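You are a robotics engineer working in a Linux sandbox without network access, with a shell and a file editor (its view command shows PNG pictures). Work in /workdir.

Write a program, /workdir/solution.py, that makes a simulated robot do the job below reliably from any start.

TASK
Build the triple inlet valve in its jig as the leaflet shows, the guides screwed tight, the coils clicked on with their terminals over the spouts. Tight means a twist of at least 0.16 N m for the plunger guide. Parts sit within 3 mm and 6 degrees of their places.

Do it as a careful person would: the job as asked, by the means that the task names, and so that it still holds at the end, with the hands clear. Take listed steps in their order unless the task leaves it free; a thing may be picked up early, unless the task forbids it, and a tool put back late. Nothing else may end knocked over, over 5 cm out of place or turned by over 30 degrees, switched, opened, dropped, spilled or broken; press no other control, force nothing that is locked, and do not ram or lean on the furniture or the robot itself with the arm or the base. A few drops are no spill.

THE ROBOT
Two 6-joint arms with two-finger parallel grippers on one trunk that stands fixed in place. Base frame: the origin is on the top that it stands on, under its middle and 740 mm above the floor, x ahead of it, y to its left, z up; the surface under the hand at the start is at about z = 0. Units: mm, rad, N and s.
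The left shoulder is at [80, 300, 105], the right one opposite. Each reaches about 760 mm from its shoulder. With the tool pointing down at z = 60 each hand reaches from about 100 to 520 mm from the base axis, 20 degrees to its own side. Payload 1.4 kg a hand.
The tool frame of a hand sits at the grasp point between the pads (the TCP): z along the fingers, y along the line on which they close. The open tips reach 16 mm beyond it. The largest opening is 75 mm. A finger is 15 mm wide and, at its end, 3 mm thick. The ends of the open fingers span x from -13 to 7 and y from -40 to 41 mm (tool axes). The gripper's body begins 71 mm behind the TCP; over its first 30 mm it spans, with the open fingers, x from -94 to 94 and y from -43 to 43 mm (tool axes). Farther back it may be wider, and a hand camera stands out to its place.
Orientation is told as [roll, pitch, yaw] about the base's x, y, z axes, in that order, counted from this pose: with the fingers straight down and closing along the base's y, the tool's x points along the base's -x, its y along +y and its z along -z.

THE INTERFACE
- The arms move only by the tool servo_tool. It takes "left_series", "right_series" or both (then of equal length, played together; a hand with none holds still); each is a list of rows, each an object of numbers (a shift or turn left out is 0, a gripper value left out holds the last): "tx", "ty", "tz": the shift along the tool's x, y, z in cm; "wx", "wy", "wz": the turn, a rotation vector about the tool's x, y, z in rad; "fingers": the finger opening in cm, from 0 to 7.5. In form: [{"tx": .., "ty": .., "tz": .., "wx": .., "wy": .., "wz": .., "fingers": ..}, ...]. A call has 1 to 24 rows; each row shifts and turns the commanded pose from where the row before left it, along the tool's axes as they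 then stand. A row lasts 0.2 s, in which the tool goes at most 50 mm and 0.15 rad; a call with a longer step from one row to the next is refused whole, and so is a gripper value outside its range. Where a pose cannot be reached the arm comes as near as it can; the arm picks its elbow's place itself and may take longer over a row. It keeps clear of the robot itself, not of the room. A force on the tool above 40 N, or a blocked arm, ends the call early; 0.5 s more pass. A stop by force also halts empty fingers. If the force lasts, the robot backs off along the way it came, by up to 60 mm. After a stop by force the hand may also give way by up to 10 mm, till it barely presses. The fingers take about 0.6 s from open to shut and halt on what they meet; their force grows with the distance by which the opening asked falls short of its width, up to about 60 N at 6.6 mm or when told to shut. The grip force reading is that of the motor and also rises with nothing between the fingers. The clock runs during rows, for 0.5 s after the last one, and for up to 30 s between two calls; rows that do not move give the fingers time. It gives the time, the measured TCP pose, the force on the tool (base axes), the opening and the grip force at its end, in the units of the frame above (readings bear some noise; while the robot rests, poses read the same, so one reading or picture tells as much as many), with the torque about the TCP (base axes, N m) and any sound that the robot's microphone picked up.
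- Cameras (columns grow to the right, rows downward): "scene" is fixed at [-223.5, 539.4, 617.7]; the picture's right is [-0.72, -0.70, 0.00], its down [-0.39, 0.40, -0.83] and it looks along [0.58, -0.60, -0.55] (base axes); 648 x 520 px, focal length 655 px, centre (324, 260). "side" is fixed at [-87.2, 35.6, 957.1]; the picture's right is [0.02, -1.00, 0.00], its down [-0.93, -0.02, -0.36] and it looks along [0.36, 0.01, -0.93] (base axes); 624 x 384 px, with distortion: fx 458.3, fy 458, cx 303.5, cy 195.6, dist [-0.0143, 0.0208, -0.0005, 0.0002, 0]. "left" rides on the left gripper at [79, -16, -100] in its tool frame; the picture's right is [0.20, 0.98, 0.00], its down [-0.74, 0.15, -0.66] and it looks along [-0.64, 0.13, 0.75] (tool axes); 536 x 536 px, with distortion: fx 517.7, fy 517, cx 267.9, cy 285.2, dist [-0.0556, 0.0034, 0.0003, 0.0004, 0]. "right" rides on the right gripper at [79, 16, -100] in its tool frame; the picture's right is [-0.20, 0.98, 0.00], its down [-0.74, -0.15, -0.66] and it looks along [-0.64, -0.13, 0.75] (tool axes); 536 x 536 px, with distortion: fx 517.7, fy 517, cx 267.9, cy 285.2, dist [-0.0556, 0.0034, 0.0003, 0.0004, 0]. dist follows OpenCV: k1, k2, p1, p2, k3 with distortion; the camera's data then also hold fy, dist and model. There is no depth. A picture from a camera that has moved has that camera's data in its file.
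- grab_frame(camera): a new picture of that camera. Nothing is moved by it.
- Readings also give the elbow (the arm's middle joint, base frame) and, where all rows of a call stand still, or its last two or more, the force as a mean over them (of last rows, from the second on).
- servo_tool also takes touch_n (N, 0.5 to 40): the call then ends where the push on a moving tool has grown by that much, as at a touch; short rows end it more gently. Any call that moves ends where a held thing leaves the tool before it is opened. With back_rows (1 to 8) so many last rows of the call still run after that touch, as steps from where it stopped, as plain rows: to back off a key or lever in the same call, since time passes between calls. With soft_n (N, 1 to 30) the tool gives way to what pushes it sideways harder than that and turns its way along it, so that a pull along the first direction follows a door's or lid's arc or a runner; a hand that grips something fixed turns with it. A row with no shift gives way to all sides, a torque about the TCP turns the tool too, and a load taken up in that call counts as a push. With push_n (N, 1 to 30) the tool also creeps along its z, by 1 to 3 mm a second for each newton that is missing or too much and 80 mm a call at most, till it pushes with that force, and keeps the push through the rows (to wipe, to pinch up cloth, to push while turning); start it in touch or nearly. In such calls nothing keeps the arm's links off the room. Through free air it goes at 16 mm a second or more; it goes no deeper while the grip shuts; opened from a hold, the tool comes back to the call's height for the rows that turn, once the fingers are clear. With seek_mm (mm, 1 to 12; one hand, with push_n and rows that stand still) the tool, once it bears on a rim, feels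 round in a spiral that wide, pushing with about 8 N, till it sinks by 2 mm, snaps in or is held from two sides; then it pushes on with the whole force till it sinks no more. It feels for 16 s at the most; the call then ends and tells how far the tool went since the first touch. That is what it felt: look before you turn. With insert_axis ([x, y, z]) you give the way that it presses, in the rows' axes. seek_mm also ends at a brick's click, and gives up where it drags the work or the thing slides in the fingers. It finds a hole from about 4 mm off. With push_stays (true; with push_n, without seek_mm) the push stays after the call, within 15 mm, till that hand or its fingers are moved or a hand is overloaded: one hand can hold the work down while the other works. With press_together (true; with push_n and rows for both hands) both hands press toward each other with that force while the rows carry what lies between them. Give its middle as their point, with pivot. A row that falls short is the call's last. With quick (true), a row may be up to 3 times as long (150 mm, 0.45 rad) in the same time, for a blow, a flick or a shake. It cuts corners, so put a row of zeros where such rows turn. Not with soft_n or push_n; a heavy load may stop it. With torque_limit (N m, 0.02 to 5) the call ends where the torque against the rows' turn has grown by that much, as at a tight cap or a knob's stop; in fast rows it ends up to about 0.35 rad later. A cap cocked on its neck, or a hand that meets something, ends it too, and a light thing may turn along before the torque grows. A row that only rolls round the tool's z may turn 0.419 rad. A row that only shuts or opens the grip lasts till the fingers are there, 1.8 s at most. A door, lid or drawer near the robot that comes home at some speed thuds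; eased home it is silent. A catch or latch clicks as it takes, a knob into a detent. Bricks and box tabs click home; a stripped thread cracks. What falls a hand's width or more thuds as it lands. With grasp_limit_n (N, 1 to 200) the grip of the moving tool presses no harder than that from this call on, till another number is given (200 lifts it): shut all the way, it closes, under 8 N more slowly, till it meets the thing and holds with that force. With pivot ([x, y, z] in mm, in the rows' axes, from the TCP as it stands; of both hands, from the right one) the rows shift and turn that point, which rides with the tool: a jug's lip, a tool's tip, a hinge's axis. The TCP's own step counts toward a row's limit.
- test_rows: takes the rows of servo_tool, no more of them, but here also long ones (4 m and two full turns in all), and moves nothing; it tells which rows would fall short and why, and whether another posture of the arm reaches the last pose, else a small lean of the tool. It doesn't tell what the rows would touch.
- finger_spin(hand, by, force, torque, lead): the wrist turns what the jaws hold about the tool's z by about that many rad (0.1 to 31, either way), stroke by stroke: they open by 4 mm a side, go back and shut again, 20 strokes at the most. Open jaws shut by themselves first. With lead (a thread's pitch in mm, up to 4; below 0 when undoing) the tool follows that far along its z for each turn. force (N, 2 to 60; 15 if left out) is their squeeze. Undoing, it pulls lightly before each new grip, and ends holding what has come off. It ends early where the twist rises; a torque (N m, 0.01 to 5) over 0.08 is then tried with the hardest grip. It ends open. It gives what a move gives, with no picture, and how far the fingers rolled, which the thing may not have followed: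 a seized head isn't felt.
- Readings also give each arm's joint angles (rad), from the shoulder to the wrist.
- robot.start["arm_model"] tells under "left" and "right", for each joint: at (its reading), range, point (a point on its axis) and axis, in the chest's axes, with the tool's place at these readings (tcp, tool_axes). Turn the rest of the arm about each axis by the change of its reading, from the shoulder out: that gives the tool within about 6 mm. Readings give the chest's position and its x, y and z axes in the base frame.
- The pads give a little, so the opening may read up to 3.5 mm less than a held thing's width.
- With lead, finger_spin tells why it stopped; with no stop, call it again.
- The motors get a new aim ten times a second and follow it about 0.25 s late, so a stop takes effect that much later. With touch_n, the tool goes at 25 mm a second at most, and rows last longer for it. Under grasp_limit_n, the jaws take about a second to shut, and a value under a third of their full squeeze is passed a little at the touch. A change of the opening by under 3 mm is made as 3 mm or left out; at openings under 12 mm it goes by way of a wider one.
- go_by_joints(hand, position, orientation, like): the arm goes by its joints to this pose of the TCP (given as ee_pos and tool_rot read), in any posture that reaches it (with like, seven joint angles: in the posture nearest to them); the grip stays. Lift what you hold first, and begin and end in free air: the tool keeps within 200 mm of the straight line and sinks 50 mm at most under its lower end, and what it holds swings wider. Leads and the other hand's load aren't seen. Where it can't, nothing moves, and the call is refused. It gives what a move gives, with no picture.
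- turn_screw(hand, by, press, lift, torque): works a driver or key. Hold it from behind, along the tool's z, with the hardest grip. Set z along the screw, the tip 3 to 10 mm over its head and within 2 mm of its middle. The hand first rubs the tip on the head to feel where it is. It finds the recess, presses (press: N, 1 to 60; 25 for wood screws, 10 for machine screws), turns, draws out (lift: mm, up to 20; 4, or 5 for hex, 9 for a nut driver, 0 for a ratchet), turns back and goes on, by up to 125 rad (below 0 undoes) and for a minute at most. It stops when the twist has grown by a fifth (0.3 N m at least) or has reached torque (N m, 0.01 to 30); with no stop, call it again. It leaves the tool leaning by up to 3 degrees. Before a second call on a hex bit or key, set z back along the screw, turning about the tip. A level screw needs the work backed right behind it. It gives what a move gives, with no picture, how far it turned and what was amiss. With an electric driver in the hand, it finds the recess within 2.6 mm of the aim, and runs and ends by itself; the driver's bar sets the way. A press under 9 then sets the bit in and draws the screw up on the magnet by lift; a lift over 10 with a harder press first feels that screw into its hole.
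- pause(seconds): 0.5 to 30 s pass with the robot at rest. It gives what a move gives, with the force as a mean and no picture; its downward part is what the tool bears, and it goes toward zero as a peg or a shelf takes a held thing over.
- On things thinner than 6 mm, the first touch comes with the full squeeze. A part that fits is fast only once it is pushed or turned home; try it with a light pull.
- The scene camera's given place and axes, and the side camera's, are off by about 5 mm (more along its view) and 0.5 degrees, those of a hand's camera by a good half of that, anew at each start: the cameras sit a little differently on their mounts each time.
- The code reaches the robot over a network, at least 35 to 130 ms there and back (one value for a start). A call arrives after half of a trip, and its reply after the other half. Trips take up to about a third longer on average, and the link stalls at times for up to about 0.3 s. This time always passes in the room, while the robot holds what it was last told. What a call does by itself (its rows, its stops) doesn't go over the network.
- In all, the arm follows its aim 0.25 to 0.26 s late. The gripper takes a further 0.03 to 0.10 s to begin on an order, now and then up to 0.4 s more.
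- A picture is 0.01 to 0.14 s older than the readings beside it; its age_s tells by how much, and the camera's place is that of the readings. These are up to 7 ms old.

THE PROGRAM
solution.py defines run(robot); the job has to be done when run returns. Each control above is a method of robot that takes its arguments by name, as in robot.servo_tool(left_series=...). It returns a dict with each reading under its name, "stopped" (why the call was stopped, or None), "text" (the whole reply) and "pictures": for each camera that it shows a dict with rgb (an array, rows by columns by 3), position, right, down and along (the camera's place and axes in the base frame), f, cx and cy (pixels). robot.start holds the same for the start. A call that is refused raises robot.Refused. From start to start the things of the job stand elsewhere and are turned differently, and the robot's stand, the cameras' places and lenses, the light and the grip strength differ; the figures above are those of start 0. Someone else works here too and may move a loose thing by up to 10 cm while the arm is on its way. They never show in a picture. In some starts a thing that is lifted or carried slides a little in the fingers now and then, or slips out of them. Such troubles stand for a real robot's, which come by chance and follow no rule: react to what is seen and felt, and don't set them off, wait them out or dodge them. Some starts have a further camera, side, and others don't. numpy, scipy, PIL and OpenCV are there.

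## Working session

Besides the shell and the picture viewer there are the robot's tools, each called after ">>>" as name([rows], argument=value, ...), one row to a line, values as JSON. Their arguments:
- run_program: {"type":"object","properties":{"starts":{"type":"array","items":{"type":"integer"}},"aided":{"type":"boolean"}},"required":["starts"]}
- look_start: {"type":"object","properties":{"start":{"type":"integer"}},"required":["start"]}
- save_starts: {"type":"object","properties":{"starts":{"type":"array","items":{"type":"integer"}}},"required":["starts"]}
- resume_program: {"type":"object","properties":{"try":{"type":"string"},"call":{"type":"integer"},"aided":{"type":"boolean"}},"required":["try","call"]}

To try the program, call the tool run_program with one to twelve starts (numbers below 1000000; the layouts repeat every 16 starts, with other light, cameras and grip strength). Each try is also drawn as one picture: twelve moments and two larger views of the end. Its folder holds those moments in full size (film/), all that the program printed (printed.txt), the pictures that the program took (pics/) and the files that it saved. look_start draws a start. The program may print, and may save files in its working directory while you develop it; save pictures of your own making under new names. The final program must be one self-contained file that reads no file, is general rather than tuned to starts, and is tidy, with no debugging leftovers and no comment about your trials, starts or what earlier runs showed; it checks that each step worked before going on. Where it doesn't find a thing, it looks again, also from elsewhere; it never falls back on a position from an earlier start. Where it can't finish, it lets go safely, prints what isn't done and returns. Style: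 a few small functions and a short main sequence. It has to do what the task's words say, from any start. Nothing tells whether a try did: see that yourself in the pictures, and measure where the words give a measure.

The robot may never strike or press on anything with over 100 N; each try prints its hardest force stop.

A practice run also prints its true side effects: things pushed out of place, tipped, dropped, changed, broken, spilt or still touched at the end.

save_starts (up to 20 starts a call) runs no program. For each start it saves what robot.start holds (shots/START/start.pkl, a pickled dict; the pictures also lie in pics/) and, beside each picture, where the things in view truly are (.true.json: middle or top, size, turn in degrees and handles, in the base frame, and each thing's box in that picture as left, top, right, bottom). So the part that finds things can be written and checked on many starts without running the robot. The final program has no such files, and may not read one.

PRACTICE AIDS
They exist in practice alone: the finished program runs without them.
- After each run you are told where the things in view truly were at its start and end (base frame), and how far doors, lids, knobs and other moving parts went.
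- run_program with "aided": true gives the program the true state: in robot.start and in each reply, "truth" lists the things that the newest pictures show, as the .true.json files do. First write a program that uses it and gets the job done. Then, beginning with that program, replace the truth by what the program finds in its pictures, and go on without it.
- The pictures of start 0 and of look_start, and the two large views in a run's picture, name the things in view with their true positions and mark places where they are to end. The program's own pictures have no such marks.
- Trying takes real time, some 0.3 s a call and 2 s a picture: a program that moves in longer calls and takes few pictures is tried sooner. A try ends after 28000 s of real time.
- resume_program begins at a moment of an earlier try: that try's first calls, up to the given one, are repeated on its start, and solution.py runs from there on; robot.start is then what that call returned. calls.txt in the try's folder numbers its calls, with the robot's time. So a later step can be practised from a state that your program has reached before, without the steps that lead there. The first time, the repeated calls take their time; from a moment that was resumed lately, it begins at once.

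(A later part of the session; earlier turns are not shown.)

>>> run_program(starts=[16,17,18,19,20,21,22,23], aided=true)

```text
start 16: the program ran to its end; ended at 33 s after 30 calls; force stops 0; side effects: none; picture: runs/019_start16/film.png
truly, at the start (base frame, mm): valve body middle [411.0, 148.0, 17.0], turned 88.0 degrees; diaphragm middle [306.0, 261.0, 10.0], turned 57.0 degrees; diaphragm middle [341.0, 316.0, 10.0], turned 179.0 degrees; diaphragm middle [85.0, -32.0, 10.0], turned 27.0 degrees; plunger guide middle [2.0, -111.0, 14.0], turned 14.0 degrees; coil middle [375.0, -294.0, 12.0], turned 89.0 degrees; plunger guide middle [343.0, 16.0, 14.0], turned -43.0 degrees; coil middle [105.0, -134.0, 12.0], turned -143.0 degrees; plunger guide middle [148.0, -72.0, 14.0], turned -95.0 degrees; coil middle [253.0, -328.0, 12.0], turned 144.0 degrees; leaflet middle [601.0, -79.0, 133.0], turned -91.0 degrees
truly, at the end (base frame, mm): valve body middle [411.0, 148.0, 17.0], turned 88.0 degrees; diaphragm middle [306.0, 261.0, 10.0], turned 57.0 degrees; diaphragm middle [341.0, 316.0, 10.0], turned 179.0 degrees; diaphragm middle [85.0, -32.0, 10.0], turned 27.0 degrees; plunger guide middle [2.0, -111.0, 14.0], turned 14.0 degrees; coil middle [375.0, -294.0, 12.0], turned 89.0 degrees; plunger guide middle [343.0, 16.0, 14.0], turned -43.0 degrees; coil middle [105.0, -134.0, 12.0], turned -143.0 degrees; plunger guide middle [148.0, -72.0, 14.0], turned -95.0 degrees; coil middle [253.0, -328.0, 12.0], turned 144.0 degrees

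start 17: the program ran to its end; ended at 32 s after 30 calls; force stops 0; side effects: none; picture: runs/019_start17/film.png
truly, at the start (base frame, mm): valve body middle [213.0, 341.0, 17.0], turned 176.0 degrees; diaphragm middle [160.0, 54.0, 10.0], turned 157.0 degrees; diaphragm middle [161.0, 191.0, 10.0], turned 148.0 degrees; diaphragm middle [346.0, 209.0, 10.0], turned 108.0 degrees; plunger guide middle [253.0, -305.0, 14.0], turned 159.0 degrees; coil middle [424.0, -236.0, 12.0], turned 140.0 degrees; plunger guide middle [358.0, -185.0, 14.0], turned -86.0 degrees; coil middle [380.0, -74.0, 12.0], turned -40.0 degrees; plunger guide middle [409.0, 20.0, 14.0], turned 10.0 degrees; coil middle [58.0, -123.0, 12.0], turned 149.0 degrees; leaflet middle [569.0, 158.0, 133.0], turned -82.0 degrees
truly, at the end (base frame, mm): valve body middle [213.0, 341.0, 17.0], turned 176.0 degrees; diaphragm middle [160.0, 54.0, 10.0], turned 157.0 degrees; diaphragm middle [161.0, 191.0, 10.0], turned 148.0 degrees; diaphragm middle [346.0, 209.0, 10.0], turned 108.0 degrees; plunger guide middle [253.0, -305.0, 14.0], turned 159.0 degrees; coil middle [424.0, -236.0, 12.0], turned 140.0 degrees; plunger guide middle [358.0, -185.0, 14.0], turned -86.0 degrees; coil middle [380.0, -74.0, 12.0], turned -40.0 degrees; plunger guide middle [409.0, 20.0, 14.0], turned 10.0 degrees; coil middle [58.0, -123.0, 12.0], turned 149.0 degrees

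start 18: the program ran to its end; ended at 34 s after 30 calls; force stops 0; side effects: none; picture: runs/019_start18/film.png
truly, at the start (base frame, mm): valve body middle [423.0, 353.0, 17.0], turned -105.0 degrees; diaphragm middle [283.0, 233.0, 10.0], turned 108.0 degrees; plunger middle [225.0, -115.0, 20.0], turned -90.0 degrees; diaphragm middle [403.0, 176.0, 10.0], turned 159.0 degrees; plunger middle [265.0, -115.0, 20.0], turned -90.0 degrees; diaphragm middle [96.0, 35.0, 10.0], turned -30.0 degrees; plunger middle [305.0, -115.0, 20.0], turned -90.0 degrees; plunger guide middle [376.0, -94.0, 14.0], turned 155.0 degrees; coil middle [148.0, -60.0, 12.0], turned -132.0 degrees; plunger guide middle [182.0, 97.0, 14.0], turned 102.0 degrees; coil middle [36.0, -130.0, 12.0], turned -119.0 degrees; plunger guide middle [348.0, -340.0, 14.0], turned 142.0 degrees; coil middle [456.0, -48.0, 12.0], turned -155.0 degrees; leaflet middle [619.0, 65.0, 133.0], turned -91.0 degrees
truly, at the end (base frame, mm): valve body middle [423.0, 353.0, 17.0], turned -105.0 degrees; diaphragm middle [283.0, 233.0, 10.0], turned 108.0 degrees; diaphragm middle [403.0, 176.0, 10.0], turned 159.0 degrees; plunger middle [265.0, -115.0, 20.0], turned -90.0 degrees; diaphragm middle [96.0, 35.0, 10.0], turned -30.0 degrees; plunger middle [305.0, -115.0, 20.0], turned -90.0 degrees; plunger guide middle [376.0, -94.0, 14.0], turned 155.0 degrees; coil middle [148.0, -60.0, 12.0], turned -132.0 degrees; plunger guide middle [182.0, 97.0, 14.0], turned 102.0 degrees; coil middle [36.0, -130.0, 12.0], turned -119.0 degrees; plunger guide middle [348.0, -340.0, 14.0], turned 142.0 degrees; coil middle [456.0, -48.0, 12.0], turned -155.0 degrees

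start 19: the program ran to its end; ended at 35 s after 30 calls; force stops 0; side effects: none; picture: runs/019_start19/film.png
truly, at the start (base frame, mm): valve body middle [213.0, 322.0, 17.0], turned -136.0 degrees; diaphragm middle [413.0, 40.0, 10.0], turned 57.0 degrees; plunger middle [275.0, -265.0, 20.0], turned -90.0 degrees; diaphragm middle [429.0, -25.0, 10.0], turned 20.0 degrees; diaphragm middle [344.0, 202.0, 10.0], turned -14.0 degrees; plunger middle [355.0, -265.0, 20.0], turned -90.0 degrees; plunger guide middle [184.0, -193.0, 14.0], turned -146.0 degrees; coil middle [258.0, -346.0, 12.0], turned -125.0 degrees; plunger guide middle [210.0, 14.0, 14.0], turned -159.0 degrees; coil middle [476.0, -351.0, 12.0], turned -16.0 degrees; plunger guide middle [443.0, -500.0, 14.0], turned 111.0 degrees; coil middle [422.0, -102.0, 12.0], turned -100.0 degrees; leaflet middle [623.0, -166.0, 133.0], turned -86.0 degrees
truly, at the end (base frame, mm): valve body middle [213.0, 322.0, 17.0], turned -136.0 degrees; diaphragm middle [413.0, 40.0, 10.0], turned 57.0 degrees; plunger middle [275.0, -265.0, 20.0], turned -90.0 degrees; diaphragm middle [429.0, -25.0, 10.0], turned 20.0 degrees; diaphragm middle [344.0, 202.0, 10.0], turned -14.0 degrees; plunger guide middle [184.0, -193.0, 14.0], turned -146.0 degrees; coil middle [258.0, -346.0, 12.0], turned -125.0 degrees; plunger guide middle [210.0, 14.0, 14.0], turned -159.0 degrees; coil middle [476.0, -351.0, 12.0], turned -16.0 degrees; plunger guide middle [443.0, -500.0, 14.0], turned 111.0 degrees; coil middle [422.0, -102.0, 12.0], turned -100.0 degrees

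start 20: the program ran to its end; ended at 33 s after 30 calls; force stops 0; side effects: none; picture: runs/019_start20/film.png
truly, at the start (base frame, mm): valve body middle [197.0, -95.0, 17.0], turned -167.0 degrees; diaphragm middle [82.0, -109.0, 10.0], turned -164.0 degrees; diaphragm middle [310.0, 134.0, 10.0], turned 68.0 degrees; diaphragm middle [413.0, -216.0, 10.0], turned -114.0 degrees; plunger middle [355.0, -365.0, 20.0], turned -90.0 degrees; plunger guide middle [447.0, -366.0, 14.0], turned 171.0 degrees; coil middle [279.0, -478.0, 12.0], turned 12.0 degrees; plunger guide middle [230.0, -205.0, 14.0], turned -48.0 degrees; coil middle [159.0, -319.0, 12.0], turned -66.0 degrees; plunger guide middle [45.0, -463.0, 14.0], turned -61.0 degrees; coil middle [396.0, -425.0, 12.0], turned -111.0 degrees; leaflet middle [612.0, -110.0, 133.0], turned -97.0 degrees
truly, at the end (base frame, mm): valve body middle [197.0, -95.0, 17.0], turned -167.0 degrees; diaphragm middle [82.0, -109.0, 10.0], turned -164.0 degrees; diaphragm middle [310.0, 134.0, 10.0], turned 68.0 degrees; diaphragm middle [413.0, -216.0, 10.0], turned -114.0 degrees; plunger guide middle [447.0, -366.0, 14.0], turned 171.0 degrees; coil middle [279.0, -478.0, 12.0], turned 12.0 degrees; plunger guide middle [230.0, -205.0, 14.0], turned -48.0 degrees; coil middle [159.0, -319.0, 12.0], turned -66.0 degrees; coil middle [396.0, -425.0, 12.0], turned -111.0 degrees

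start 21: the program ran to its end; ended at 33 s after 30 calls; force stops 0; side effects: none; picture: runs/019_start21/film.png
truly, at the start (base frame, mm): valve body middle [423.0, 234.0, 17.0], turned -145.0 degrees; diaphragm middle [140.0, 196.0, 10.0], turned 114.0 degrees; plunger middle [275.0, -115.0, 20.0], turned -90.0 degrees; diaphragm middle [266.0, 225.0, 10.0], turned 45.0 degrees; plunger middle [315.0, -115.0, 20.0], turned -90.0 degrees; diaphragm middle [368.0, 396.0, 10.0], turned -127.0 degrees; plunger middle [355.0, -115.0, 20.0], turned -90.0 degrees; plunger guide middle [345.0, -216.0, 14.0], turned -11.0 degrees; coil middle [130.0, 65.0, 12.0], turned -154.0 degrees; plunger guide middle [191.0, 41.0, 14.0], turned 87.0 degrees; coil middle [410.0, 30.0, 12.0], turned -83.0 degrees; plunger guide middle [460.0, -105.0, 14.0], turned -85.0 degrees; coil middle [132.0, -88.0, 12.0], turned 79.0 degrees; leaflet middle [632.0, 80.0, 133.0], turned -92.0 degrees
truly, at the end (base frame, mm): valve body middle [423.0, 234.0, 17.0], turned -145.0 degrees; diaphragm middle [140.0, 196.0, 10.0], turned 114.0 degrees; plunger middle [275.0, -115.0, 20.0], turned -90.0 degrees; diaphragm middle [266.0, 225.0, 10.0], turned 45.0 degrees; plunger middle [315.0, -115.0, 20.0], turned -90.0 degrees; diaphragm middle [368.0, 396.0, 10.0], turned -127.0 degrees; plunger middle [355.0, -115.0, 20.0], turned -90.0 degrees; plunger guide middle [345.0, -216.0, 14.0], turned -11.0 degrees; coil middle [130.0, 65.0, 12.0], turned -154.0 degrees; plunger guide middle [191.0, 41.0, 14.0], turned 87.0 degrees; coil middle [410.0, 30.0, 12.0], turned -83.0 degrees; plunger guide middle [460.0, -105.0, 14.0], turned -85.0 degrees; coil middle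 [132.0, -88.0, 12.0], turned 79.0 degrees

start 22: the program ran to its end; ended at 34 s after 30 calls; force stops 0; side effects: none; picture: runs/019_start22/film.png
truly, at the start (base frame, mm): valve body middle [175.0, -53.0, 17.0], turned 170.0 degrees; diaphragm middle [403.0, 264.0, 10.0], turned -165.0 degrees; diaphragm middle [360.0, 390.0, 10.0], turned 50.0 degrees; diaphragm middle [353.0, 170.0, 10.0], turned -50.0 degrees; plunger middle [355.0, -165.0, 20.0], turned -90.0 degrees; plunger guide middle [343.0, -400.0, 14.0], turned 151.0 degrees; coil middle [139.0, -364.0, 12.0], turned -85.0 degrees; plunger guide middle [439.0, -24.0, 14.0], turned -63.0 degrees; coil middle [355.0, -292.0, 12.0], turned 99.0 degrees; plunger guide middle [466.0, -190.0, 14.0], turned -43.0 degrees; coil middle [322.0, -235.0, 12.0], turned 158.0 degrees; leaflet middle [641.0, -58.0, 133.0], turned -98.0 degrees
truly, at the end (base frame, mm): valve body middle [175.0, -53.0, 17.0], turned 170.0 degrees; diaphragm middle [403.0, 264.0, 10.0], turned -165.0 degrees; diaphragm middle [360.0, 390.0, 10.0], turned 50.0 degrees; diaphragm middle [353.0, 170.0, 10.0], turned -50.0 degrees; plunger middle [355.0, -165.0, 20.0], turned -90.0 degrees; plunger guide middle [343.0, -400.0, 14.0], turned 151.0 degrees; coil middle [139.0, -364.0, 12.0], turned -85.0 degrees; plunger guide middle [439.0, -24.0, 14.0], turned -63.0 degrees; coil middle [355.0, -292.0, 12.0], turned 99.0 degrees; plunger guide middle [466.0, -190.0, 14.0], turned -43.0 degrees; coil middle [322.0, -235.0, 12.0], turned 158.0 degrees

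start 23: the program ran to its end; ended at 33 s after 30 calls; force stops 0; side effects: none; picture: runs/019_start23/film.png
truly, at the start (base frame, mm): valve body middle [209.0, 179.0, 17.0], turned -105.0 degrees; diaphragm middle [493.0, 252.0, 10.0], turned -149.0 degrees; plunger middle [275.0, -215.0, 20.0], turned -90.0 degrees; diaphragm middle [447.0, 153.0, 10.0], turned 141.0 degrees; plunger middle [315.0, -215.0, 20.0], turned -90.0 degrees; diaphragm middle [341.0, 178.0, 10.0], turned -47.0 degrees; plunger middle [355.0, -215.0, 20.0], turned -90.0 degrees; plunger guide middle [132.0, -25.0, 14.0], turned 172.0 degrees; coil middle [377.0, -322.0, 12.0], turned 66.0 degrees; plunger guide middle [224.0, -336.0, 14.0], turned -132.0 degrees; coil middle [444.0, -324.0, 12.0], turned -1.0 degrees; plunger guide middle [177.0, -91.0, 14.0], turned 110.0 degrees; coil middle [464.0, -118.0, 12.0], turned -16.0 degrees; leaflet middle [635.0, -176.0, 133.0], turned -93.0 degrees
truly, at the end (base frame, mm): valve body middle [209.0, 179.0, 17.0], turned -105.0 degrees; diaphragm middle [493.0, 252.0, 10.0], turned -149.0 degrees; diaphragm middle [447.0, 153.0, 10.0], turned 141.0 degrees; plunger middle [315.0, -215.0, 20.0], turned -90.0 degrees; diaphragm middle [341.0, 178.0, 10.0], turned -47.0 degrees; plunger middle [355.0, -215.0, 20.0], turned -90.0 degrees; plunger guide middle [132.0, -25.0, 14.0], turned 172.0 degrees; coil middle [377.0, -322.0, 12.0], turned 66.0 degrees; plunger guide middle [224.0, -336.0, 14.0], turned -132.0 degrees; coil middle [444.0, -324.0, 12.0], turned -1.0 degrees; plunger guide middle [177.0, -91.0, 14.0], turned 110.0 degrees; coil middle [464.0, -118.0, 12.0], turned -16.0 degrees
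```

>>> run_program(starts=[24,25,26,27,28,29,30,31], aided=true)

```text
start 24: the program ran to its end; ended at 35 s after 30 calls; force stops 0; side effects: none; picture: runs/020_start24/film.png
truly, at the start (base frame, mm): valve body middle [30.0, 473.0, 17.0], turned 152.0 degrees; diaphragm middle [316.0, 237.0, 10.0], turned 172.0 degrees; diaphragm middle [5.0, 228.0, 10.0], turned 106.0 degrees; diaphragm middle [302.0, 300.0, 10.0], turned 43.0 degrees; plunger guide middle [457.0, -153.0, 14.0], turned -46.0 degrees; coil middle [113.0, -3.0, 12.0], turned -141.0 degrees; plunger guide middle [370.0, -190.0, 14.0], turned -49.0 degrees; coil middle [321.0, -31.0, 12.0], turned -39.0 degrees; plunger guide middle [134.0, -115.0, 14.0], turned -140.0 degrees; coil middle [316.0, 150.0, 12.0], turned 24.0 degrees; leaflet middle [466.0, 283.0, 133.0], turned -91.0 degrees
truly, at the end (base frame, mm): valve body middle [30.0, 473.0, 17.0], turned 152.0 degrees; diaphragm middle [316.0, 237.0, 10.0], turned 172.0 degrees; diaphragm middle [5.0, 228.0, 10.0], turned 106.0 degrees; diaphragm middle [302.0, 300.0, 10.0], turned 43.0 degrees; plunger guide middle [457.0, -153.0, 14.0], turned -46.0 degrees; coil middle [113.0, -3.0, 12.0], turned -141.0 degrees; plunger guide middle [370.0, -190.0, 14.0], turned -49.0 degrees; coil middle [321.0, -31.0, 12.0], turned -39.0 degrees; plunger guide middle [134.0, -115.0, 14.0], turned -140.0 degrees; coil middle [316.0, 150.0, 12.0], turned 24.0 degrees; leaflet middle [466.0, 283.0, 133.0], turned -91.0 degrees

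start 25: the program ran to its end; ended at 34 s after 30 calls; force stops 0; side effects: none; picture: runs/020_start25/film.png
truly, at the start (base frame, mm): valve body middle [456.0, 186.0, 17.0], turned -20.0 degrees; diaphragm middle [199.0, 27.0, 10.0], turned -116.0 degrees; plunger middle [275.0, -165.0, 20.0], turned -90.0 degrees; diaphragm middle [383.0, -58.0, 10.0], turned 122.0 degrees; plunger middle [315.0, -165.0, 20.0], turned -90.0 degrees; diaphragm middle [418.0, 9.0, 10.0], turned -103.0 degrees; plunger middle [355.0, -165.0, 20.0], turned -90.0 degrees; plunger guide middle [262.0, -380.0, 14.0], turned -96.0 degrees; coil middle [76.0, -64.0, 12.0], turned -6.0 degrees; plunger guide middle [439.0, -102.0, 14.0], turned -127.0 degrees; coil middle [179.0, -197.0, 12.0], turned 88.0 degrees; plunger guide middle [377.0, -281.0, 14.0], turned 129.0 degrees; coil middle [465.0, -164.0, 12.0], turned 1.0 degrees; leaflet middle [646.0, -111.0, 133.0], turned -97.0 degrees
truly, at the end (base frame, mm): valve body middle [456.0, 186.0, 17.0], turned -20.0 degrees; diaphragm middle [199.0, 27.0, 10.0], turned -116.0 degrees; plunger middle [275.0, -165.0, 20.0], turned -90.0 degrees; diaphragm middle [383.0, -58.0, 10.0], turned 122.0 degrees; plunger middle [315.0, -165.0, 20.0], turned -90.0 degrees; diaphragm middle [418.0, 9.0, 10.0], turned -103.0 degrees; plunger middle [355.0, -165.0, 20.0], turned -90.0 degrees; plunger guide middle [262.0, -380.0, 14.0], turned -96.0 degrees; coil middle [76.0, -64.0, 12.0], turned -6.0 degrees; plunger guide middle [439.0, -102.0, 14.0], turned -127.0 degrees; coil middle [179.0, -197.0, 12.0], turned 88.0 degrees; plunger guide middle [377.0, -281.0, 14.0], turned 129.0 degrees; coil middle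 [465.0, -164.0, 12.0], turned 1.0 degrees

start 26: the program ran to its end; ended at 35 s after 30 calls; force stops 0; side effects: none; picture: runs/020_start26/film.png
truly, at the start (base frame, mm): valve body middle [175.0, 102.0, 17.0], turned -165.0 degrees; diaphragm middle [176.0, -20.0, 10.0], turned 155.0 degrees; plunger middle [275.0, -265.0, 20.0], turned -90.0 degrees; diaphragm middle [227.0, 203.0, 10.0], turned -49.0 degrees; plunger middle [315.0, -265.0, 20.0], turned -90.0 degrees; diaphragm middle [365.0, 42.0, 10.0], turned 91.0 degrees; plunger middle [355.0, -265.0, 20.0], turned -90.0 degrees; plunger guide middle [441.0, -12.0, 14.0], turned 8.0 degrees; coil middle [397.0, -195.0, 12.0], turned 155.0 degrees; plunger guide middle [242.0, -143.0, 17.0], turned -48.0 degrees; coil middle [394.0, -361.0, 12.0], turned -23.0 degrees; plunger guide middle [177.0, -356.0, 14.0], turned 25.0 degrees; coil middle [251.0, -493.0, 12.0], turned -70.0 degrees; leaflet middle [661.0, -29.0, 133.0], turned -87.0 degrees
truly, at the end (base frame, mm): valve body middle [175.0, 102.0, 17.0], turned -165.0 degrees; diaphragm middle [176.0, -20.0, 10.0], turned 155.0 degrees; plunger middle [275.0, -265.0, 20.0], turned -90.0 degrees; diaphragm middle [227.0, 203.0, 10.0], turned -49.0 degrees; plunger middle [315.0, -265.0, 20.0], turned -90.0 degrees; diaphragm middle [365.0, 42.0, 10.0], turned 91.0 degrees; plunger middle [355.0, -265.0, 20.0], turned -90.0 degrees; plunger guide middle [441.0, -12.0, 14.0], turned 8.0 degrees; coil middle [397.0, -195.0, 12.0], turned 155.0 degrees; plunger guide middle [242.0, -143.0, 17.0], turned -48.0 degrees; coil middle [394.0, -361.0, 12.0], turned -23.0 degrees; plunger guide middle [177.0, -356.0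, 14.0], turned 25.0 degrees; coil middle [251.0, -493.0, 12.0], turned -70.0 degrees

start 27: the program ran to its end; ended at 33 s after 30 calls; force stops 0; side effects: none; picture: runs/020_start27/film.png
truly, at the start (base frame, mm): valve body middle [213.0, 186.0, 17.0], turned 142.0 degrees; diaphragm middle [249.0, 53.0, 10.0], turned 89.0 degrees; plunger middle [275.0, -265.0, 20.0], turned -90.0 degrees; diaphragm middle [192.0, 37.0, 10.0], turned -105.0 degrees; plunger middle [315.0, -265.0, 20.0], turned -90.0 degrees; diaphragm middle [374.0, 88.0, 10.0], turned 124.0 degrees; plunger middle [355.0, -265.0, 20.0], turned -90.0 degrees; plunger guide middle [253.0, -459.0, 14.0], turned 14.0 degrees; coil middle [424.0, -542.0, 12.0], turned 26.0 degrees; plunger guide middle [389.0, -58.0, 14.0], turned -171.0 degrees; coil middle [503.0, -325.0, 12.0], turned -110.0 degrees; plunger guide middle [449.0, -175.0, 14.0], turned -96.0 degrees; coil middle [342.0, -383.0, 12.0], turned -3.0 degrees; leaflet middle [642.0, 5.0, 133.0], turned -86.0 degrees
truly, at the end (base frame, mm): valve body middle [213.0, 186.0, 17.0], turned 142.0 degrees; diaphragm middle [249.0, 53.0, 10.0], turned 89.0 degrees; plunger middle [275.0, -265.0, 20.0], turned -90.0 degrees; diaphragm middle [192.0, 37.0, 10.0], turned -105.0 degrees; plunger middle [315.0, -265.0, 20.0], turned -90.0 degrees; diaphragm middle [374.0, 88.0, 10.0], turned 124.0 degrees; plunger middle [355.0, -265.0, 20.0], turned -90.0 degrees; plunger guide middle [253.0, -459.0, 14.0], turned 14.0 degrees; coil middle [424.0, -542.0, 12.0], turned 26.0 degrees; plunger guide middle [389.0, -58.0, 14.0], turned -171.0 degrees; coil middle [503.0, -325.0, 12.0], turned -110.0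 degrees; plunger guide middle [449.0, -175.0, 14.0], turned -96.0 degrees; coil middle [342.0, -383.0, 12.0], turned -3.0 degrees

start 28: the program ran to its end; ended at 32 s after 30 calls; force stops 0; side effects: none; picture: runs/020_start28/film.png
truly, at the start (base frame, mm): valve body middle [389.0, 187.0, 17.0], turned 88.0 degrees; diaphragm middle [185.0, -125.0, 10.0], turned -138.0 degrees; plunger middle [275.0, -265.0, 20.0], turned -90.0 degrees; diaphragm middle [417.0, 49.0, 10.0], turned 75.0 degrees; plunger middle [315.0, -265.0, 20.0], turned -90.0 degrees; diaphragm middle [393.0, -24.0, 10.0], turned 110.0 degrees; plunger middle [355.0, -265.0, 20.0], turned -90.0 degrees; plunger guide middle [268.0, -537.0, 14.0], turned 114.0 degrees; coil middle [436.0, -383.0, 12.0], turned 27.0 degrees; plunger guide middle [406.0, -171.0, 14.0], turned 161.0 degrees; coil middle [308.0, -485.0, 12.0], turned -75.0 degrees; plunger guide middle [189.0, -251.0, 14.0], turned -91.0 degrees; coil middle [120.0, -465.0, 12.0], turned -116.0 degrees; leaflet middle [626.0, -30.0, 133.0], turned -100.0 degrees
truly, at the end (base frame, mm): valve body middle [389.0, 187.0, 17.0], turned 88.0 degrees; diaphragm middle [185.0, -125.0, 10.0], turned -138.0 degrees; diaphragm middle [417.0, 49.0, 10.0], turned 75.0 degrees; plunger middle [315.0, -265.0, 20.0], turned -90.0 degrees; diaphragm middle [393.0, -24.0, 10.0], turned 110.0 degrees; plunger middle [355.0, -265.0, 20.0], turned -90.0 degrees; plunger guide middle [268.0, -537.0, 14.0], turned 114.0 degrees; coil middle [436.0, -383.0, 12.0], turned 27.0 degrees; plunger guide middle [406.0, -171.0, 14.0], turned 161.0 degrees; coil middle [308.0, -485.0, 12.0], turned -75.0 degrees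; plunger guide middle [189.0, -251.0, 14.0], turned -91.0 degrees; coil middle [120.0, -465.0, 12.0], turned -116.0 degrees

start 29: the program ran to its end; ended at 33 s after 30 calls; force stops 0; side effects: none; picture: runs/020_start29/film.png
truly, at the start (base frame, mm): valve body middle [164.0, -84.0, 17.0], turned 139.0 degrees; diaphragm middle [306.0, 86.0, 10.0], turned -129.0 degrees; plunger middle [275.0, -215.0, 20.0], turned -90.0 degrees; diaphragm middle [379.0, 308.0, 10.0], turned -48.0 degrees; plunger middle [315.0, -215.0, 20.0], turned -90.0 degrees; diaphragm middle [459.0, -143.0, 10.0], turned 169.0 degrees; plunger middle [355.0, -215.0, 20.0], turned -90.0 degrees; plunger guide middle [575.0, -315.0, 14.0], turned -26.0 degrees; coil middle [458.0, -309.0, 12.0], turned 98.0 degrees; plunger guide middle [381.0, -69.0, 14.0], turned 156.0 degrees; coil middle [279.0, -284.0, 12.0], turned -90.0 degrees; plunger guide middle [307.0, -435.0, 14.0], turned 156.0 degrees; coil middle [453.0, -189.0, 12.0], turned -91.0 degrees; leaflet middle [618.0, -20.0, 133.0], turned -94.0 degrees
truly, at the end (base frame, mm): valve body middle [164.0, -84.0, 17.0], turned 139.0 degrees; diaphragm middle [306.0, 86.0, 10.0], turned -129.0 degrees; plunger middle [275.0, -215.0, 20.0], turned -90.0 degrees; diaphragm middle [379.0, 308.0, 10.0], turned -48.0 degrees; plunger middle [315.0, -215.0, 20.0], turned -90.0 degrees; diaphragm middle [459.0, -143.0, 10.0], turned 169.0 degrees; plunger middle [355.0, -215.0, 20.0], turned -90.0 degrees; plunger guide middle [575.0, -315.0, 14.0], turned -26.0 degrees; coil middle [458.0, -309.0, 12.0], turned 98.0 degrees; plunger guide middle [381.0, -69.0, 14.0], turned 156.0 degrees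; coil middle [279.0, -284.0, 12.0], turned -90.0 degrees; plunger guide middle [307.0, -435.0, 14.0], turned 156.0 degrees; coil middle [453.0, -189.0, 12.0], turned -91.0 degrees

start 30: the program ran to its end; ended at 33 s after 30 calls; force stops 0; side effects: none; picture: runs/020_start30/film.png
truly, at the start (base frame, mm): valve body middle [188.0, 391.0, 17.0], turned 11.0 degrees; diaphragm middle [375.0, 394.0, 10.0], turned -174.0 degrees; plunger middle [275.0, 35.0, 20.0], turned -90.0 degrees; diaphragm middle [222.0, 554.0, 10.0], turned 121.0 degrees; plunger middle [315.0, 35.0, 20.0], turned -90.0 degrees; diaphragm middle [316.0, 553.0, 10.0], turned 73.0 degrees; plunger middle [355.0, 35.0, 20.0], turned -90.0 degrees; plunger guide middle [81.0, 95.0, 14.0], turned 116.0 degrees; coil middle [200.0, 124.0, 12.0], turned -126.0 degrees; plunger guide middle [178.0, -16.0, 14.0], turned 154.0 degrees; coil middle [456.0, -55.0, 12.0], turned -175.0 degrees; plunger guide middle [98.0, -29.0, 14.0], turned -41.0 degrees; coil middle [320.0, -142.0, 12.0], turned 77.0 degrees; leaflet middle [554.0, 214.0, 133.0], turned -91.0 degrees
truly, at the end (base frame, mm): valve body middle [188.0, 391.0, 17.0], turned 11.0 degrees; diaphragm middle [375.0, 394.0, 10.0], turned -174.0 degrees; plunger middle [275.0, 35.0, 20.0], turned -90.0 degrees; diaphragm middle [222.0, 554.0, 10.0], turned 121.0 degrees; plunger middle [315.0, 35.0, 20.0], turned -90.0 degrees; diaphragm middle [316.0, 553.0, 10.0], turned 73.0 degrees; plunger middle [355.0, 35.0, 20.0], turned -90.0 degrees; plunger guide middle [81.0, 95.0, 14.0], turned 116.0 degrees; coil middle [200.0, 124.0, 12.0], turned -126.0 degrees; plunger guide middle [178.0, -16.0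, 14.0], turned 154.0 degrees; coil middle [456.0, -55.0, 12.0], turned -175.0 degrees; plunger guide middle [98.0, -29.0, 14.0], turned -41.0 degrees; coil middle [320.0, -142.0, 12.0], turned 77.0 degrees; leaflet middle [554.0, 214.0, 133.0], turned -91.0 degrees

start 31: the program ran to its end; ended at 33 s after 30 calls; force stops 0; side effects: none; picture: runs/020_start31/film.png
truly, at the start (base frame, mm): valve body middle [345.0, 313.0, 17.0], turned -78.0 degrees; diaphragm middle [455.0, 171.0, 10.0], turned 167.0 degrees; diaphragm middle [512.0, 310.0, 10.0], turned 180.0 degrees; diaphragm middle [444.0, -29.0, 10.0], turned -174.0 degrees; plunger guide middle [508.0, -277.0, 14.0], turned 140.0 degrees; coil middle [484.0, -112.0, 12.0], turned -170.0 degrees; plunger guide middle [361.0, -303.0, 14.0], turned -36.0 degrees; coil middle [242.0, -392.0, 12.0], turned 17.0 degrees; plunger guide middle [452.0, 92.0, 14.0], turned -62.0 degrees; coil middle [203.0, -254.0, 12.0], turned -65.0 degrees; leaflet middle [629.0, 52.0, 133.0], turned -91.0 degrees
truly, at the end (base frame, mm): valve body middle [345.0, 313.0, 17.0], turned -78.0 degrees; diaphragm middle [455.0, 171.0, 10.0], turned 167.0 degrees; diaphragm middle [512.0, 310.0, 10.0], turned 180.0 degrees; diaphragm middle [444.0, -29.0, 10.0], turned -174.0 degrees; plunger guide middle [508.0, -277.0, 14.0], turned 140.0 degrees; coil middle [484.0, -112.0, 12.0], turned -170.0 degrees; plunger guide middle [361.0, -303.0, 14.0], turned -36.0 degrees; coil middle [242.0, -392.0, 12.0], turned 17.0 degrees; plunger guide middle [452.0, 92.0, 14.0], turned -62.0 degrees; coil middle [203.0, -254.0, 12.0], turned -65.0 degrees
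```

```bash
cd /workdir && ls && wc -l src/*.py dev/*.py && cat build.py && cat src/a_geom.py src/b_solid.py src/c_view.py
```

```text
build.py
dev
pics
runs
shots
solution.py
src
start0
    86 src/a_geom.py
   102 src/b_solid.py
   106 src/c_view.py
   113 src/d_parts.py
    57 src/e_chain.py
   177 src/f_arm.py
   189 src/g_room.py
   116 src/h_measure.py
   129 src/k_handle.py
   113 src/l_task.py
    78 dev/base.py
    18 dev/cal1.py
    25 dev/cal2.py
    16 dev/fing.py
    29 dev/fing2.py
    21 dev/fing3.py
    20 dev/fit2.py
    21 dev/fitjig.py
    50 dev/lib.py
     7 dev/lm.py
    15 dev/mont.py
     8 dev/ov.py
    18 dev/rect.py
    13 dev/room.py
    66 dev/shapes.py
    19 dev/sheet.py
    16 dev/steps.py
    13 dev/stiff.py
    14 dev/t1.py
     7 dev/t2.py
    16 dev/t3.py
     7 dev/t4.py
     5 dev/t5.py
    15 dev/t6.py
    56 dev/t7.py
    12 dev/t8.py
    15 dev/ws.py
    88 dev/x_log.py
    19 dev/x_m2.py
    28 dev/x_m3.py
     9 dev/x_m4.py
    39 dev/x_mech.py
    18 dev/x_steps.py
    11 dev/zoom.py
  2000 total
import sys,glob,base64,zlib
mods=sorted(glob.glob('/workdir/src/[a-z]_*.py'))
s=''.join(open(f).read() for f in mods)
res='RESUME=None\n'
for t in sys.argv[1:]:
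    if '@' in t:
        r,n=t.split('@'); d=glob.glob(f'/workdir/runs/{r}*')[0]
        res=f"RESUME=({base64.b64encode(zlib.compress(open(f'{d}/state_{n}.pkl','rb').read()))!r},{n})\n"
    else: s+='\n\n'+open(f'/workdir/dev/{t}.py').read()
if sys.argv[1:]: s+='\n'+res
open('/workdir/solution.py','w').write(s.rstrip('\n')+'\n')
compile(s,'solution.py','exec'); print(len(s.split('\n')),'lines')
"""Builds the triple inlet valve in its jig.

The parts are found by colour and then measured by fitting their edges in the hand cameras'
pictures. Every such fit also corrects the model of the arm, so that the hand can be set
against the work to a fraction of a millimetre. Units: mm, rad, N.
"""
import itertools

import cv2
import numpy as np
from scipy.linalg import block_diag
from scipy.sparse.csgraph import dijkstra
from scipy.spatial import ConvexHull
from scipy.spatial.transform import Rotation

# ---------------------------------------------------------------- poses (4 x 4)

X, Y, Z = np.eye(3)
DEG = np.pi / 180
DOWN = np.diag([-1.0, 1.0, -1.0, 1.0])


class Trouble(Exception):
    """A step that did not work out."""


def pose(axes=np.eye(3), at=(0, 0, 0)):
    T = np.eye(4)
    T[:3, :3], T[:3, 3] = axes, at
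    return T


def shift(x=0.0, y=0.0, z=0.0):
    return pose(at=(x, y, z))


def turn(vector):
    return pose(cv2.Rodrigues(np.array(vector, float))[0])


def turns(axis, angles):
    """Turns about one of the coordinate axes, for an array of angles."""
    T = np.tile(np.eye(4), np.shape(angles) + (1, 1))
    i, j = (np.argmax(axis) + 1) % 3, (np.argmax(axis) + 2) % 3
    T[..., i, i] = T[..., j, j] = np.cos(angles)
    T[..., j, i], T[..., i, j] = np.sin(angles), -np.sin(angles)
    return T


def inv(T):
    return pose(T[:3, :3].T, -T[:3, :3].T @ T[:3, 3])


def apply(T, points):
    points = np.asarray(points, float)
    return points @ np.swapaxes(T[..., :3, :3], -1, -2) + (T[..., None, :3, 3] if points.ndim > 1 else T[..., :3, 3])


def step(six):
    """The pose of a shift and a rotation vector."""
    return shift(*six[:3]) @ turn(six[3:])


def as_step(T):
    return np.r_[T[:3, 3], Rotation.from_matrix(T[:3, :3]).as_rotvec()]


def norm(v):
    return np.linalg.norm(v, axis=-1)


def unit(v):
    return v / (norm(v)[..., None] + 1e-12)


def spread(*sigmas):
    """Covariance of a pose from three sigmas in mm and three in degrees."""
    return np.diag(np.square(np.r_[sigmas[:3], np.radians(sigmas[3:])]))


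def adjoint(T):
    """Carries a small step from the frame T into its parent frame."""
    R = T[:3, :3]
    return np.block([[R, np.cross(T[:3, 3], R.T).T], [np.zeros((3, 3)), R]])



# ---------------------------------------------------------------- solids

def along_line(a, b, gap):
    n = max(1, int(norm(b - a) / gap + 0.51))
    return a + np.outer((np.arange(n) + 0.5) / n, b - a), np.tile(unit(b - a), (n, 1))


class Block:
    """The convex hull of some corners; `lines` lists the pairs of them whose edges show."""

    def __init__(self, corners, lines=None):
        self.corners = np.array(corners, float)
        hull = ConvexHull(self.corners)
        self.planes = hull.equations
        self.lines = lines if lines is not None else [
            sorted(set(hull.simplices[i]) & set(hull.simplices[j])) for i, near in enumerate(hull.neighbors)
            for j in near if i < j and self.planes[i, :3] @ self.planes[j, :3] < 0.99]

    def edges(self, eye, gap):
        return [along_line(self.corners[a], self.corners[b], gap) for a, b in sorted(self.lines)]

    def hides(self, points, rays):
        depth = points @ self.planes[:, :3].T + self.planes[:, 3] + 0.1
        rate = rays @ self.planes[:, :3].T + 1e-9
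        cut = -depth / rate
        enter = np.where(rate < 0, cut, 0).max(1).clip(0)
        return enter < np.where(rate > 0, cut, 1e3).min(1)


class Lathe:
    """A turned solid from its (radius, height) outline; `rings` lists the corners that show."""

    def __init__(self, outline, rings=None):
        self.outline = np.array(outline, float)
        self.rings = [i for i in (range(len(outline)) if rings is None else rings) if outline[i][0] > 0]
        radius, (low, high) = self.outline[:, 0].max(), np.sort(self.outline[:, 1])[[0, -1]]
        self.corners = np.array([(r * np.cos(a), r * np.sin(a), z)
                                 for a in np.arange(10) * np.pi / 5 for r, z in outline if r > 0])
        self.middle, self.size = Z * (low + high) / 2, np.hypot(radius, (high - low) / 2)
        self.origin = np.array([-radius - 1, low - 1])
        cut = np.zeros((int((high - low + 2) * 10), int((radius + 1) * 20)), np.uint8)
        for side in (1, -1):
            cv2.fillPoly(cut, [np.int32((self.outline * (side, 1) - self.origin) * 10 + 0.5)], 1)
        self.cut = cv2.erode(cut, np.ones((5, 5), np.uint8))

    def edges(self, eye, gap):
        found = []
        for r, z in self.outline[self.rings]:
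            a = np.linspace(0, 2 * np.pi, max(8, int(6.283 * r / gap)), endpoint=False)
            found.append((np.c_[r * np.cos(a), r * np.sin(a), 0 * a + z], np.c_[-np.sin(a), np.cos(a), 0 * a]))
        for (r, z), (r2, z2) in zip(self.outline, self.outline[1:]):
            cosine = (r + (r - r2) / (z2 - z) * (z - eye[2])) / np.hypot(*eye[:2]) if z2 > z + 1 else 2
            for a in np.arctan2(eye[1], eye[0]) + np.arccos(cosine) * np.array([1, -1]) if abs(cosine) < 1 else ():
                out = np.array([np.cos(a), np.sin(a), 0])
                found.append(along_line(r * out + z * Z, r2 * out + z2 * Z, gap))
        return found

    def hides(self, points, rays):
        ahead = np.sum((self.middle - points) * rays, 1)
        near = (norm(points + ahead[:, None] * rays - self.middle) < self.size) & (ahead > -self.size)
        hidden = np.zeros(len(points), bool)
        if near.any():
            t = np.linspace((ahead[near] - self.size).clip(0.2), ahead[near] + self.size, 40, axis=1)
            P = points[near, None] + t[..., None] * rays[near, None]
            cell = np.float32((np.dstack([np.hypot(P[..., 0], P[..., 1]), P[..., 2]]) - self.origin) * 10)
            hidden[near] = cv2.remap(self.cut, cell, None, cv2.INTER_NEAREST).any(1)
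        return hidden


def box(xs, ys, zs):
    return Block(list(itertools.product(xs, ys, zs)))


def rod(radius, low, high, rings=None):
    return Lathe([(0, low), (radius, low), (radius, high), (0, high)], rings)


def model(*solids):
    """A model is a list of (solid, pose)."""
    return [(solid, np.eye(4)) for solid in solids]


def placed(T, parts):
    return [(solid, T @ at) for solid, at in parts]


def visible_edges(parts, eye, gap, screens=()):
    """Points on the edges of a model that are seen from `eye`, and the edges' directions there."""
    points, ways = [], []
    for solid, at in parts:
        for P, way in solid.edges(apply(np.linalg.inv(at), eye), gap):
            points.append(apply(at, P))
            ways.append(way @ at[:3, :3].T)
    points, ways = np.vstack(points), np.vstack(ways)
    shown = np.arange(len(points))
    for solid, at in [*parts, *screens]:
        back = np.linalg.inv(at)
        P = apply(back, points[shown])
        shown = shown[~solid.hides(P, unit(apply(back, eye) - P))]
    return points, ways, shown


# ---------------------------------------------------------------- pictures and model fitting

class View:
    """A picture without its distortion, and its camera's pose."""

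    def __init__(self, picture):
        self.K = np.array([[picture["f"], 0, picture["cx"]],
                           [0, picture.get("fy", picture["f"]), picture["cy"]], [0, 0, 1.0]])
        self.rgb = cv2.undistort(np.float32(picture["rgb"]), self.K, np.array(picture.get("dist", np.zeros(5))))
        axes = np.c_[picture["right"], picture["down"], picture["along"]]
        self.pose = pose(Rotation.from_matrix(axes).as_matrix(), picture["position"])
        smooth = cv2.GaussianBlur(self.rgb, (0, 0), 0.7)
        level = cv2.GaussianBlur(self.rgb.mean(2), (0, 0), 2.5)[..., None] + 40
        self.slopes = [cv2.Sobel(smooth, cv2.CV_32F, *d, scale=1 / 8) / level for d in ((1, 0), (0, 1))]
        self.screened = np.zeros(self.rgb.shape[:2], np.uint8)

    def project(self, points):
        """Pixels of points in the camera's frame."""
        return (points / points[..., 2:].clip(1))[..., :2] * np.diag(self.K)[:2] + self.K[:2, 2]

    def shows(self, pixels, margin=4):
        size = np.array(self.rgb.shape[1::-1])
        column, row = np.int32(pixels.clip(0, size - 1)).T
        return ((pixels > margin) & (pixels < size - margin)).all(-1) & (self.screened[row, column] == 0).T

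    def contrast(self, pixels, normals):
        """How much of an edge lies at the pixels, across the normals."""
        gx, gy = (cv2.remap(g, np.float32(pixels), None, cv2.INTER_LINEAR) for g in self.slopes)
        nx, ny = normals[:, 0, None, None], normals[:, 1, None, None]
        return np.sqrt(np.sum((gx * nx + gy * ny) ** 2 - (gy * nx - gx * ny) ** 2, 2).clip(0))

    def edge_peaks(self, pixels, normals, reach):
        """Offsets and strengths (0 to 1) of the edges met along each normal."""
        offsets = np.arange(-reach - 1, reach + 2.0)
        g = self.contrast(pixels[:, None] + offsets[:, None] * normals[:, None], normals)
        before, here, after = g[:, :-2], g[:, 1:-1], g[:, 2:]
        peak = (here > before) & (here >= after)
        fine = np.where(peak, (before - after) / (2 * (before + after - 2 * here) - 1e-9), 0)
        return offsets[1:-1] + fine, peak * here ** 2 / (here ** 2 + 0.04 ** 2)

    def outline(self, parts, T, screens=(), gap=5.0):
        """Edge points of a model at T (camera frame): points, pixels, normals, d(offset)/d(step)."""
        eye = inv(T)[:3, 3]
        points, ways, shown = visible_edges(parts, eye, gap * np.linalg.norm(eye) / self.K[0, 0],
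                                            placed(inv(T), screens))
        shown = shown[self.shows(self.project(apply(T, points[shown])))]
        return (points[shown], *self.linearise(points[shown], ways[shown], T))

    def linearise(self, points, ways, T):
        P = apply(T, points)
        pixels = self.project(P)
        way = unit(self.project(P + 0.01 * ways @ T[:3, :3].T) - pixels)
        normals = way[:, ::-1] * (1, -1)
        pull = np.c_[normals, -np.sum(normals * P[:, :2], 1) / P[:, 2]] * self.K[0, 0] / P[:, 2:] @ T[:3, :3]
        return pixels, normals, np.c_[pull, np.cross(points, pull)]


def match(offsets, strengths, expected, width):
    """For each edge point the offset that it is drawn to, and how strongly."""
    w = strengths * np.exp(-0.5 * ((offsets - expected[:, None]) / width) ** 2)
    total = w.sum(1)
    return np.sum(w * offsets, 1) / (total + 1e-9), total / (total + 0.3)


def refine(view, parts, start, prior, cov, screens=(), widths=(4, 2, 1, 1)):
    """Fits a model's pose (camera frame) to the edges. Returns pose, covariance and score."""
    T, known = start, np.linalg.inv(cov)
    info, score = known, 0.0
    for width in widths:
        _, pixels, normals, J = view.outline(parts, T, screens)
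        if len(pixels) < 12:
            return T, cov, 0.0
        offsets, strengths = view.edge_peaks(pixels, normals, int(3 * width + 2))
        off, delta = as_step(inv(prior) @ T), np.zeros(6)
        for _ in range(8):
            target, weight = match(offsets, strengths, J @ delta, width)
            A = J.T * weight / (2.0 * width) ** 2
            info = A @ J + known
            delta = np.linalg.solve(info, A @ target - known @ off)
        T = T @ step(delta)
        score = np.mean((strengths * np.exp(-0.5 * (offsets - (J @ delta)[:, None]) ** 2)).max(1))
    return T, np.linalg.inv(info), score


def slide(view, parts, T, reach, screens=()):
    """Slides a model's outline over the picture by up to `reach` pixels. Returns score and pose."""
    _, pixels, normals, _ = view.outline(parts, T, screens, gap=8.0)
    if len(pixels) < 12:
        return 0.0, T
    if not hasattr(view, "maps"):
        gx, gy = view.slopes
        view.maps = []
        for a in np.arange(12) * np.pi / 12:
            g = np.sum((gx * np.cos(a) + gy * np.sin(a)) ** 2 - 3 * (gy * np.cos(a) - gx * np.sin(a)) ** 2, 2).clip(0)
            g = cv2.dilate(np.float32(g / (g + 0.04 ** 2) * (view.screened == 0)), np.ones((3, 3)))
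            view.maps.append(np.pad(cv2.GaussianBlur(g, (0, 0), 1.3), 300))
    bins = np.round(np.arctan2(normals[:, 1], normals[:, 0]) * 12 / np.pi).astype(int) % 12
    reach = int(min(reach, 280))
    votes = sum(view.maps[b][v - reach:v + reach + 1:2, u - reach:u + reach + 1:2]
                for b, (u, v) in zip(bins, np.int32(pixels + 300.5))) / len(pixels)
    dv, du = 2 * np.array(np.unravel_index(votes.argmax(), votes.shape)) - reach
    centre = pixels.mean(0)
    rays = unit(np.c_[[centre, centre + (du, dv)], [1, 1]] @ np.linalg.inv(view.K).T)
    return votes.max(), turn(np.cross(*rays)) @ T
```

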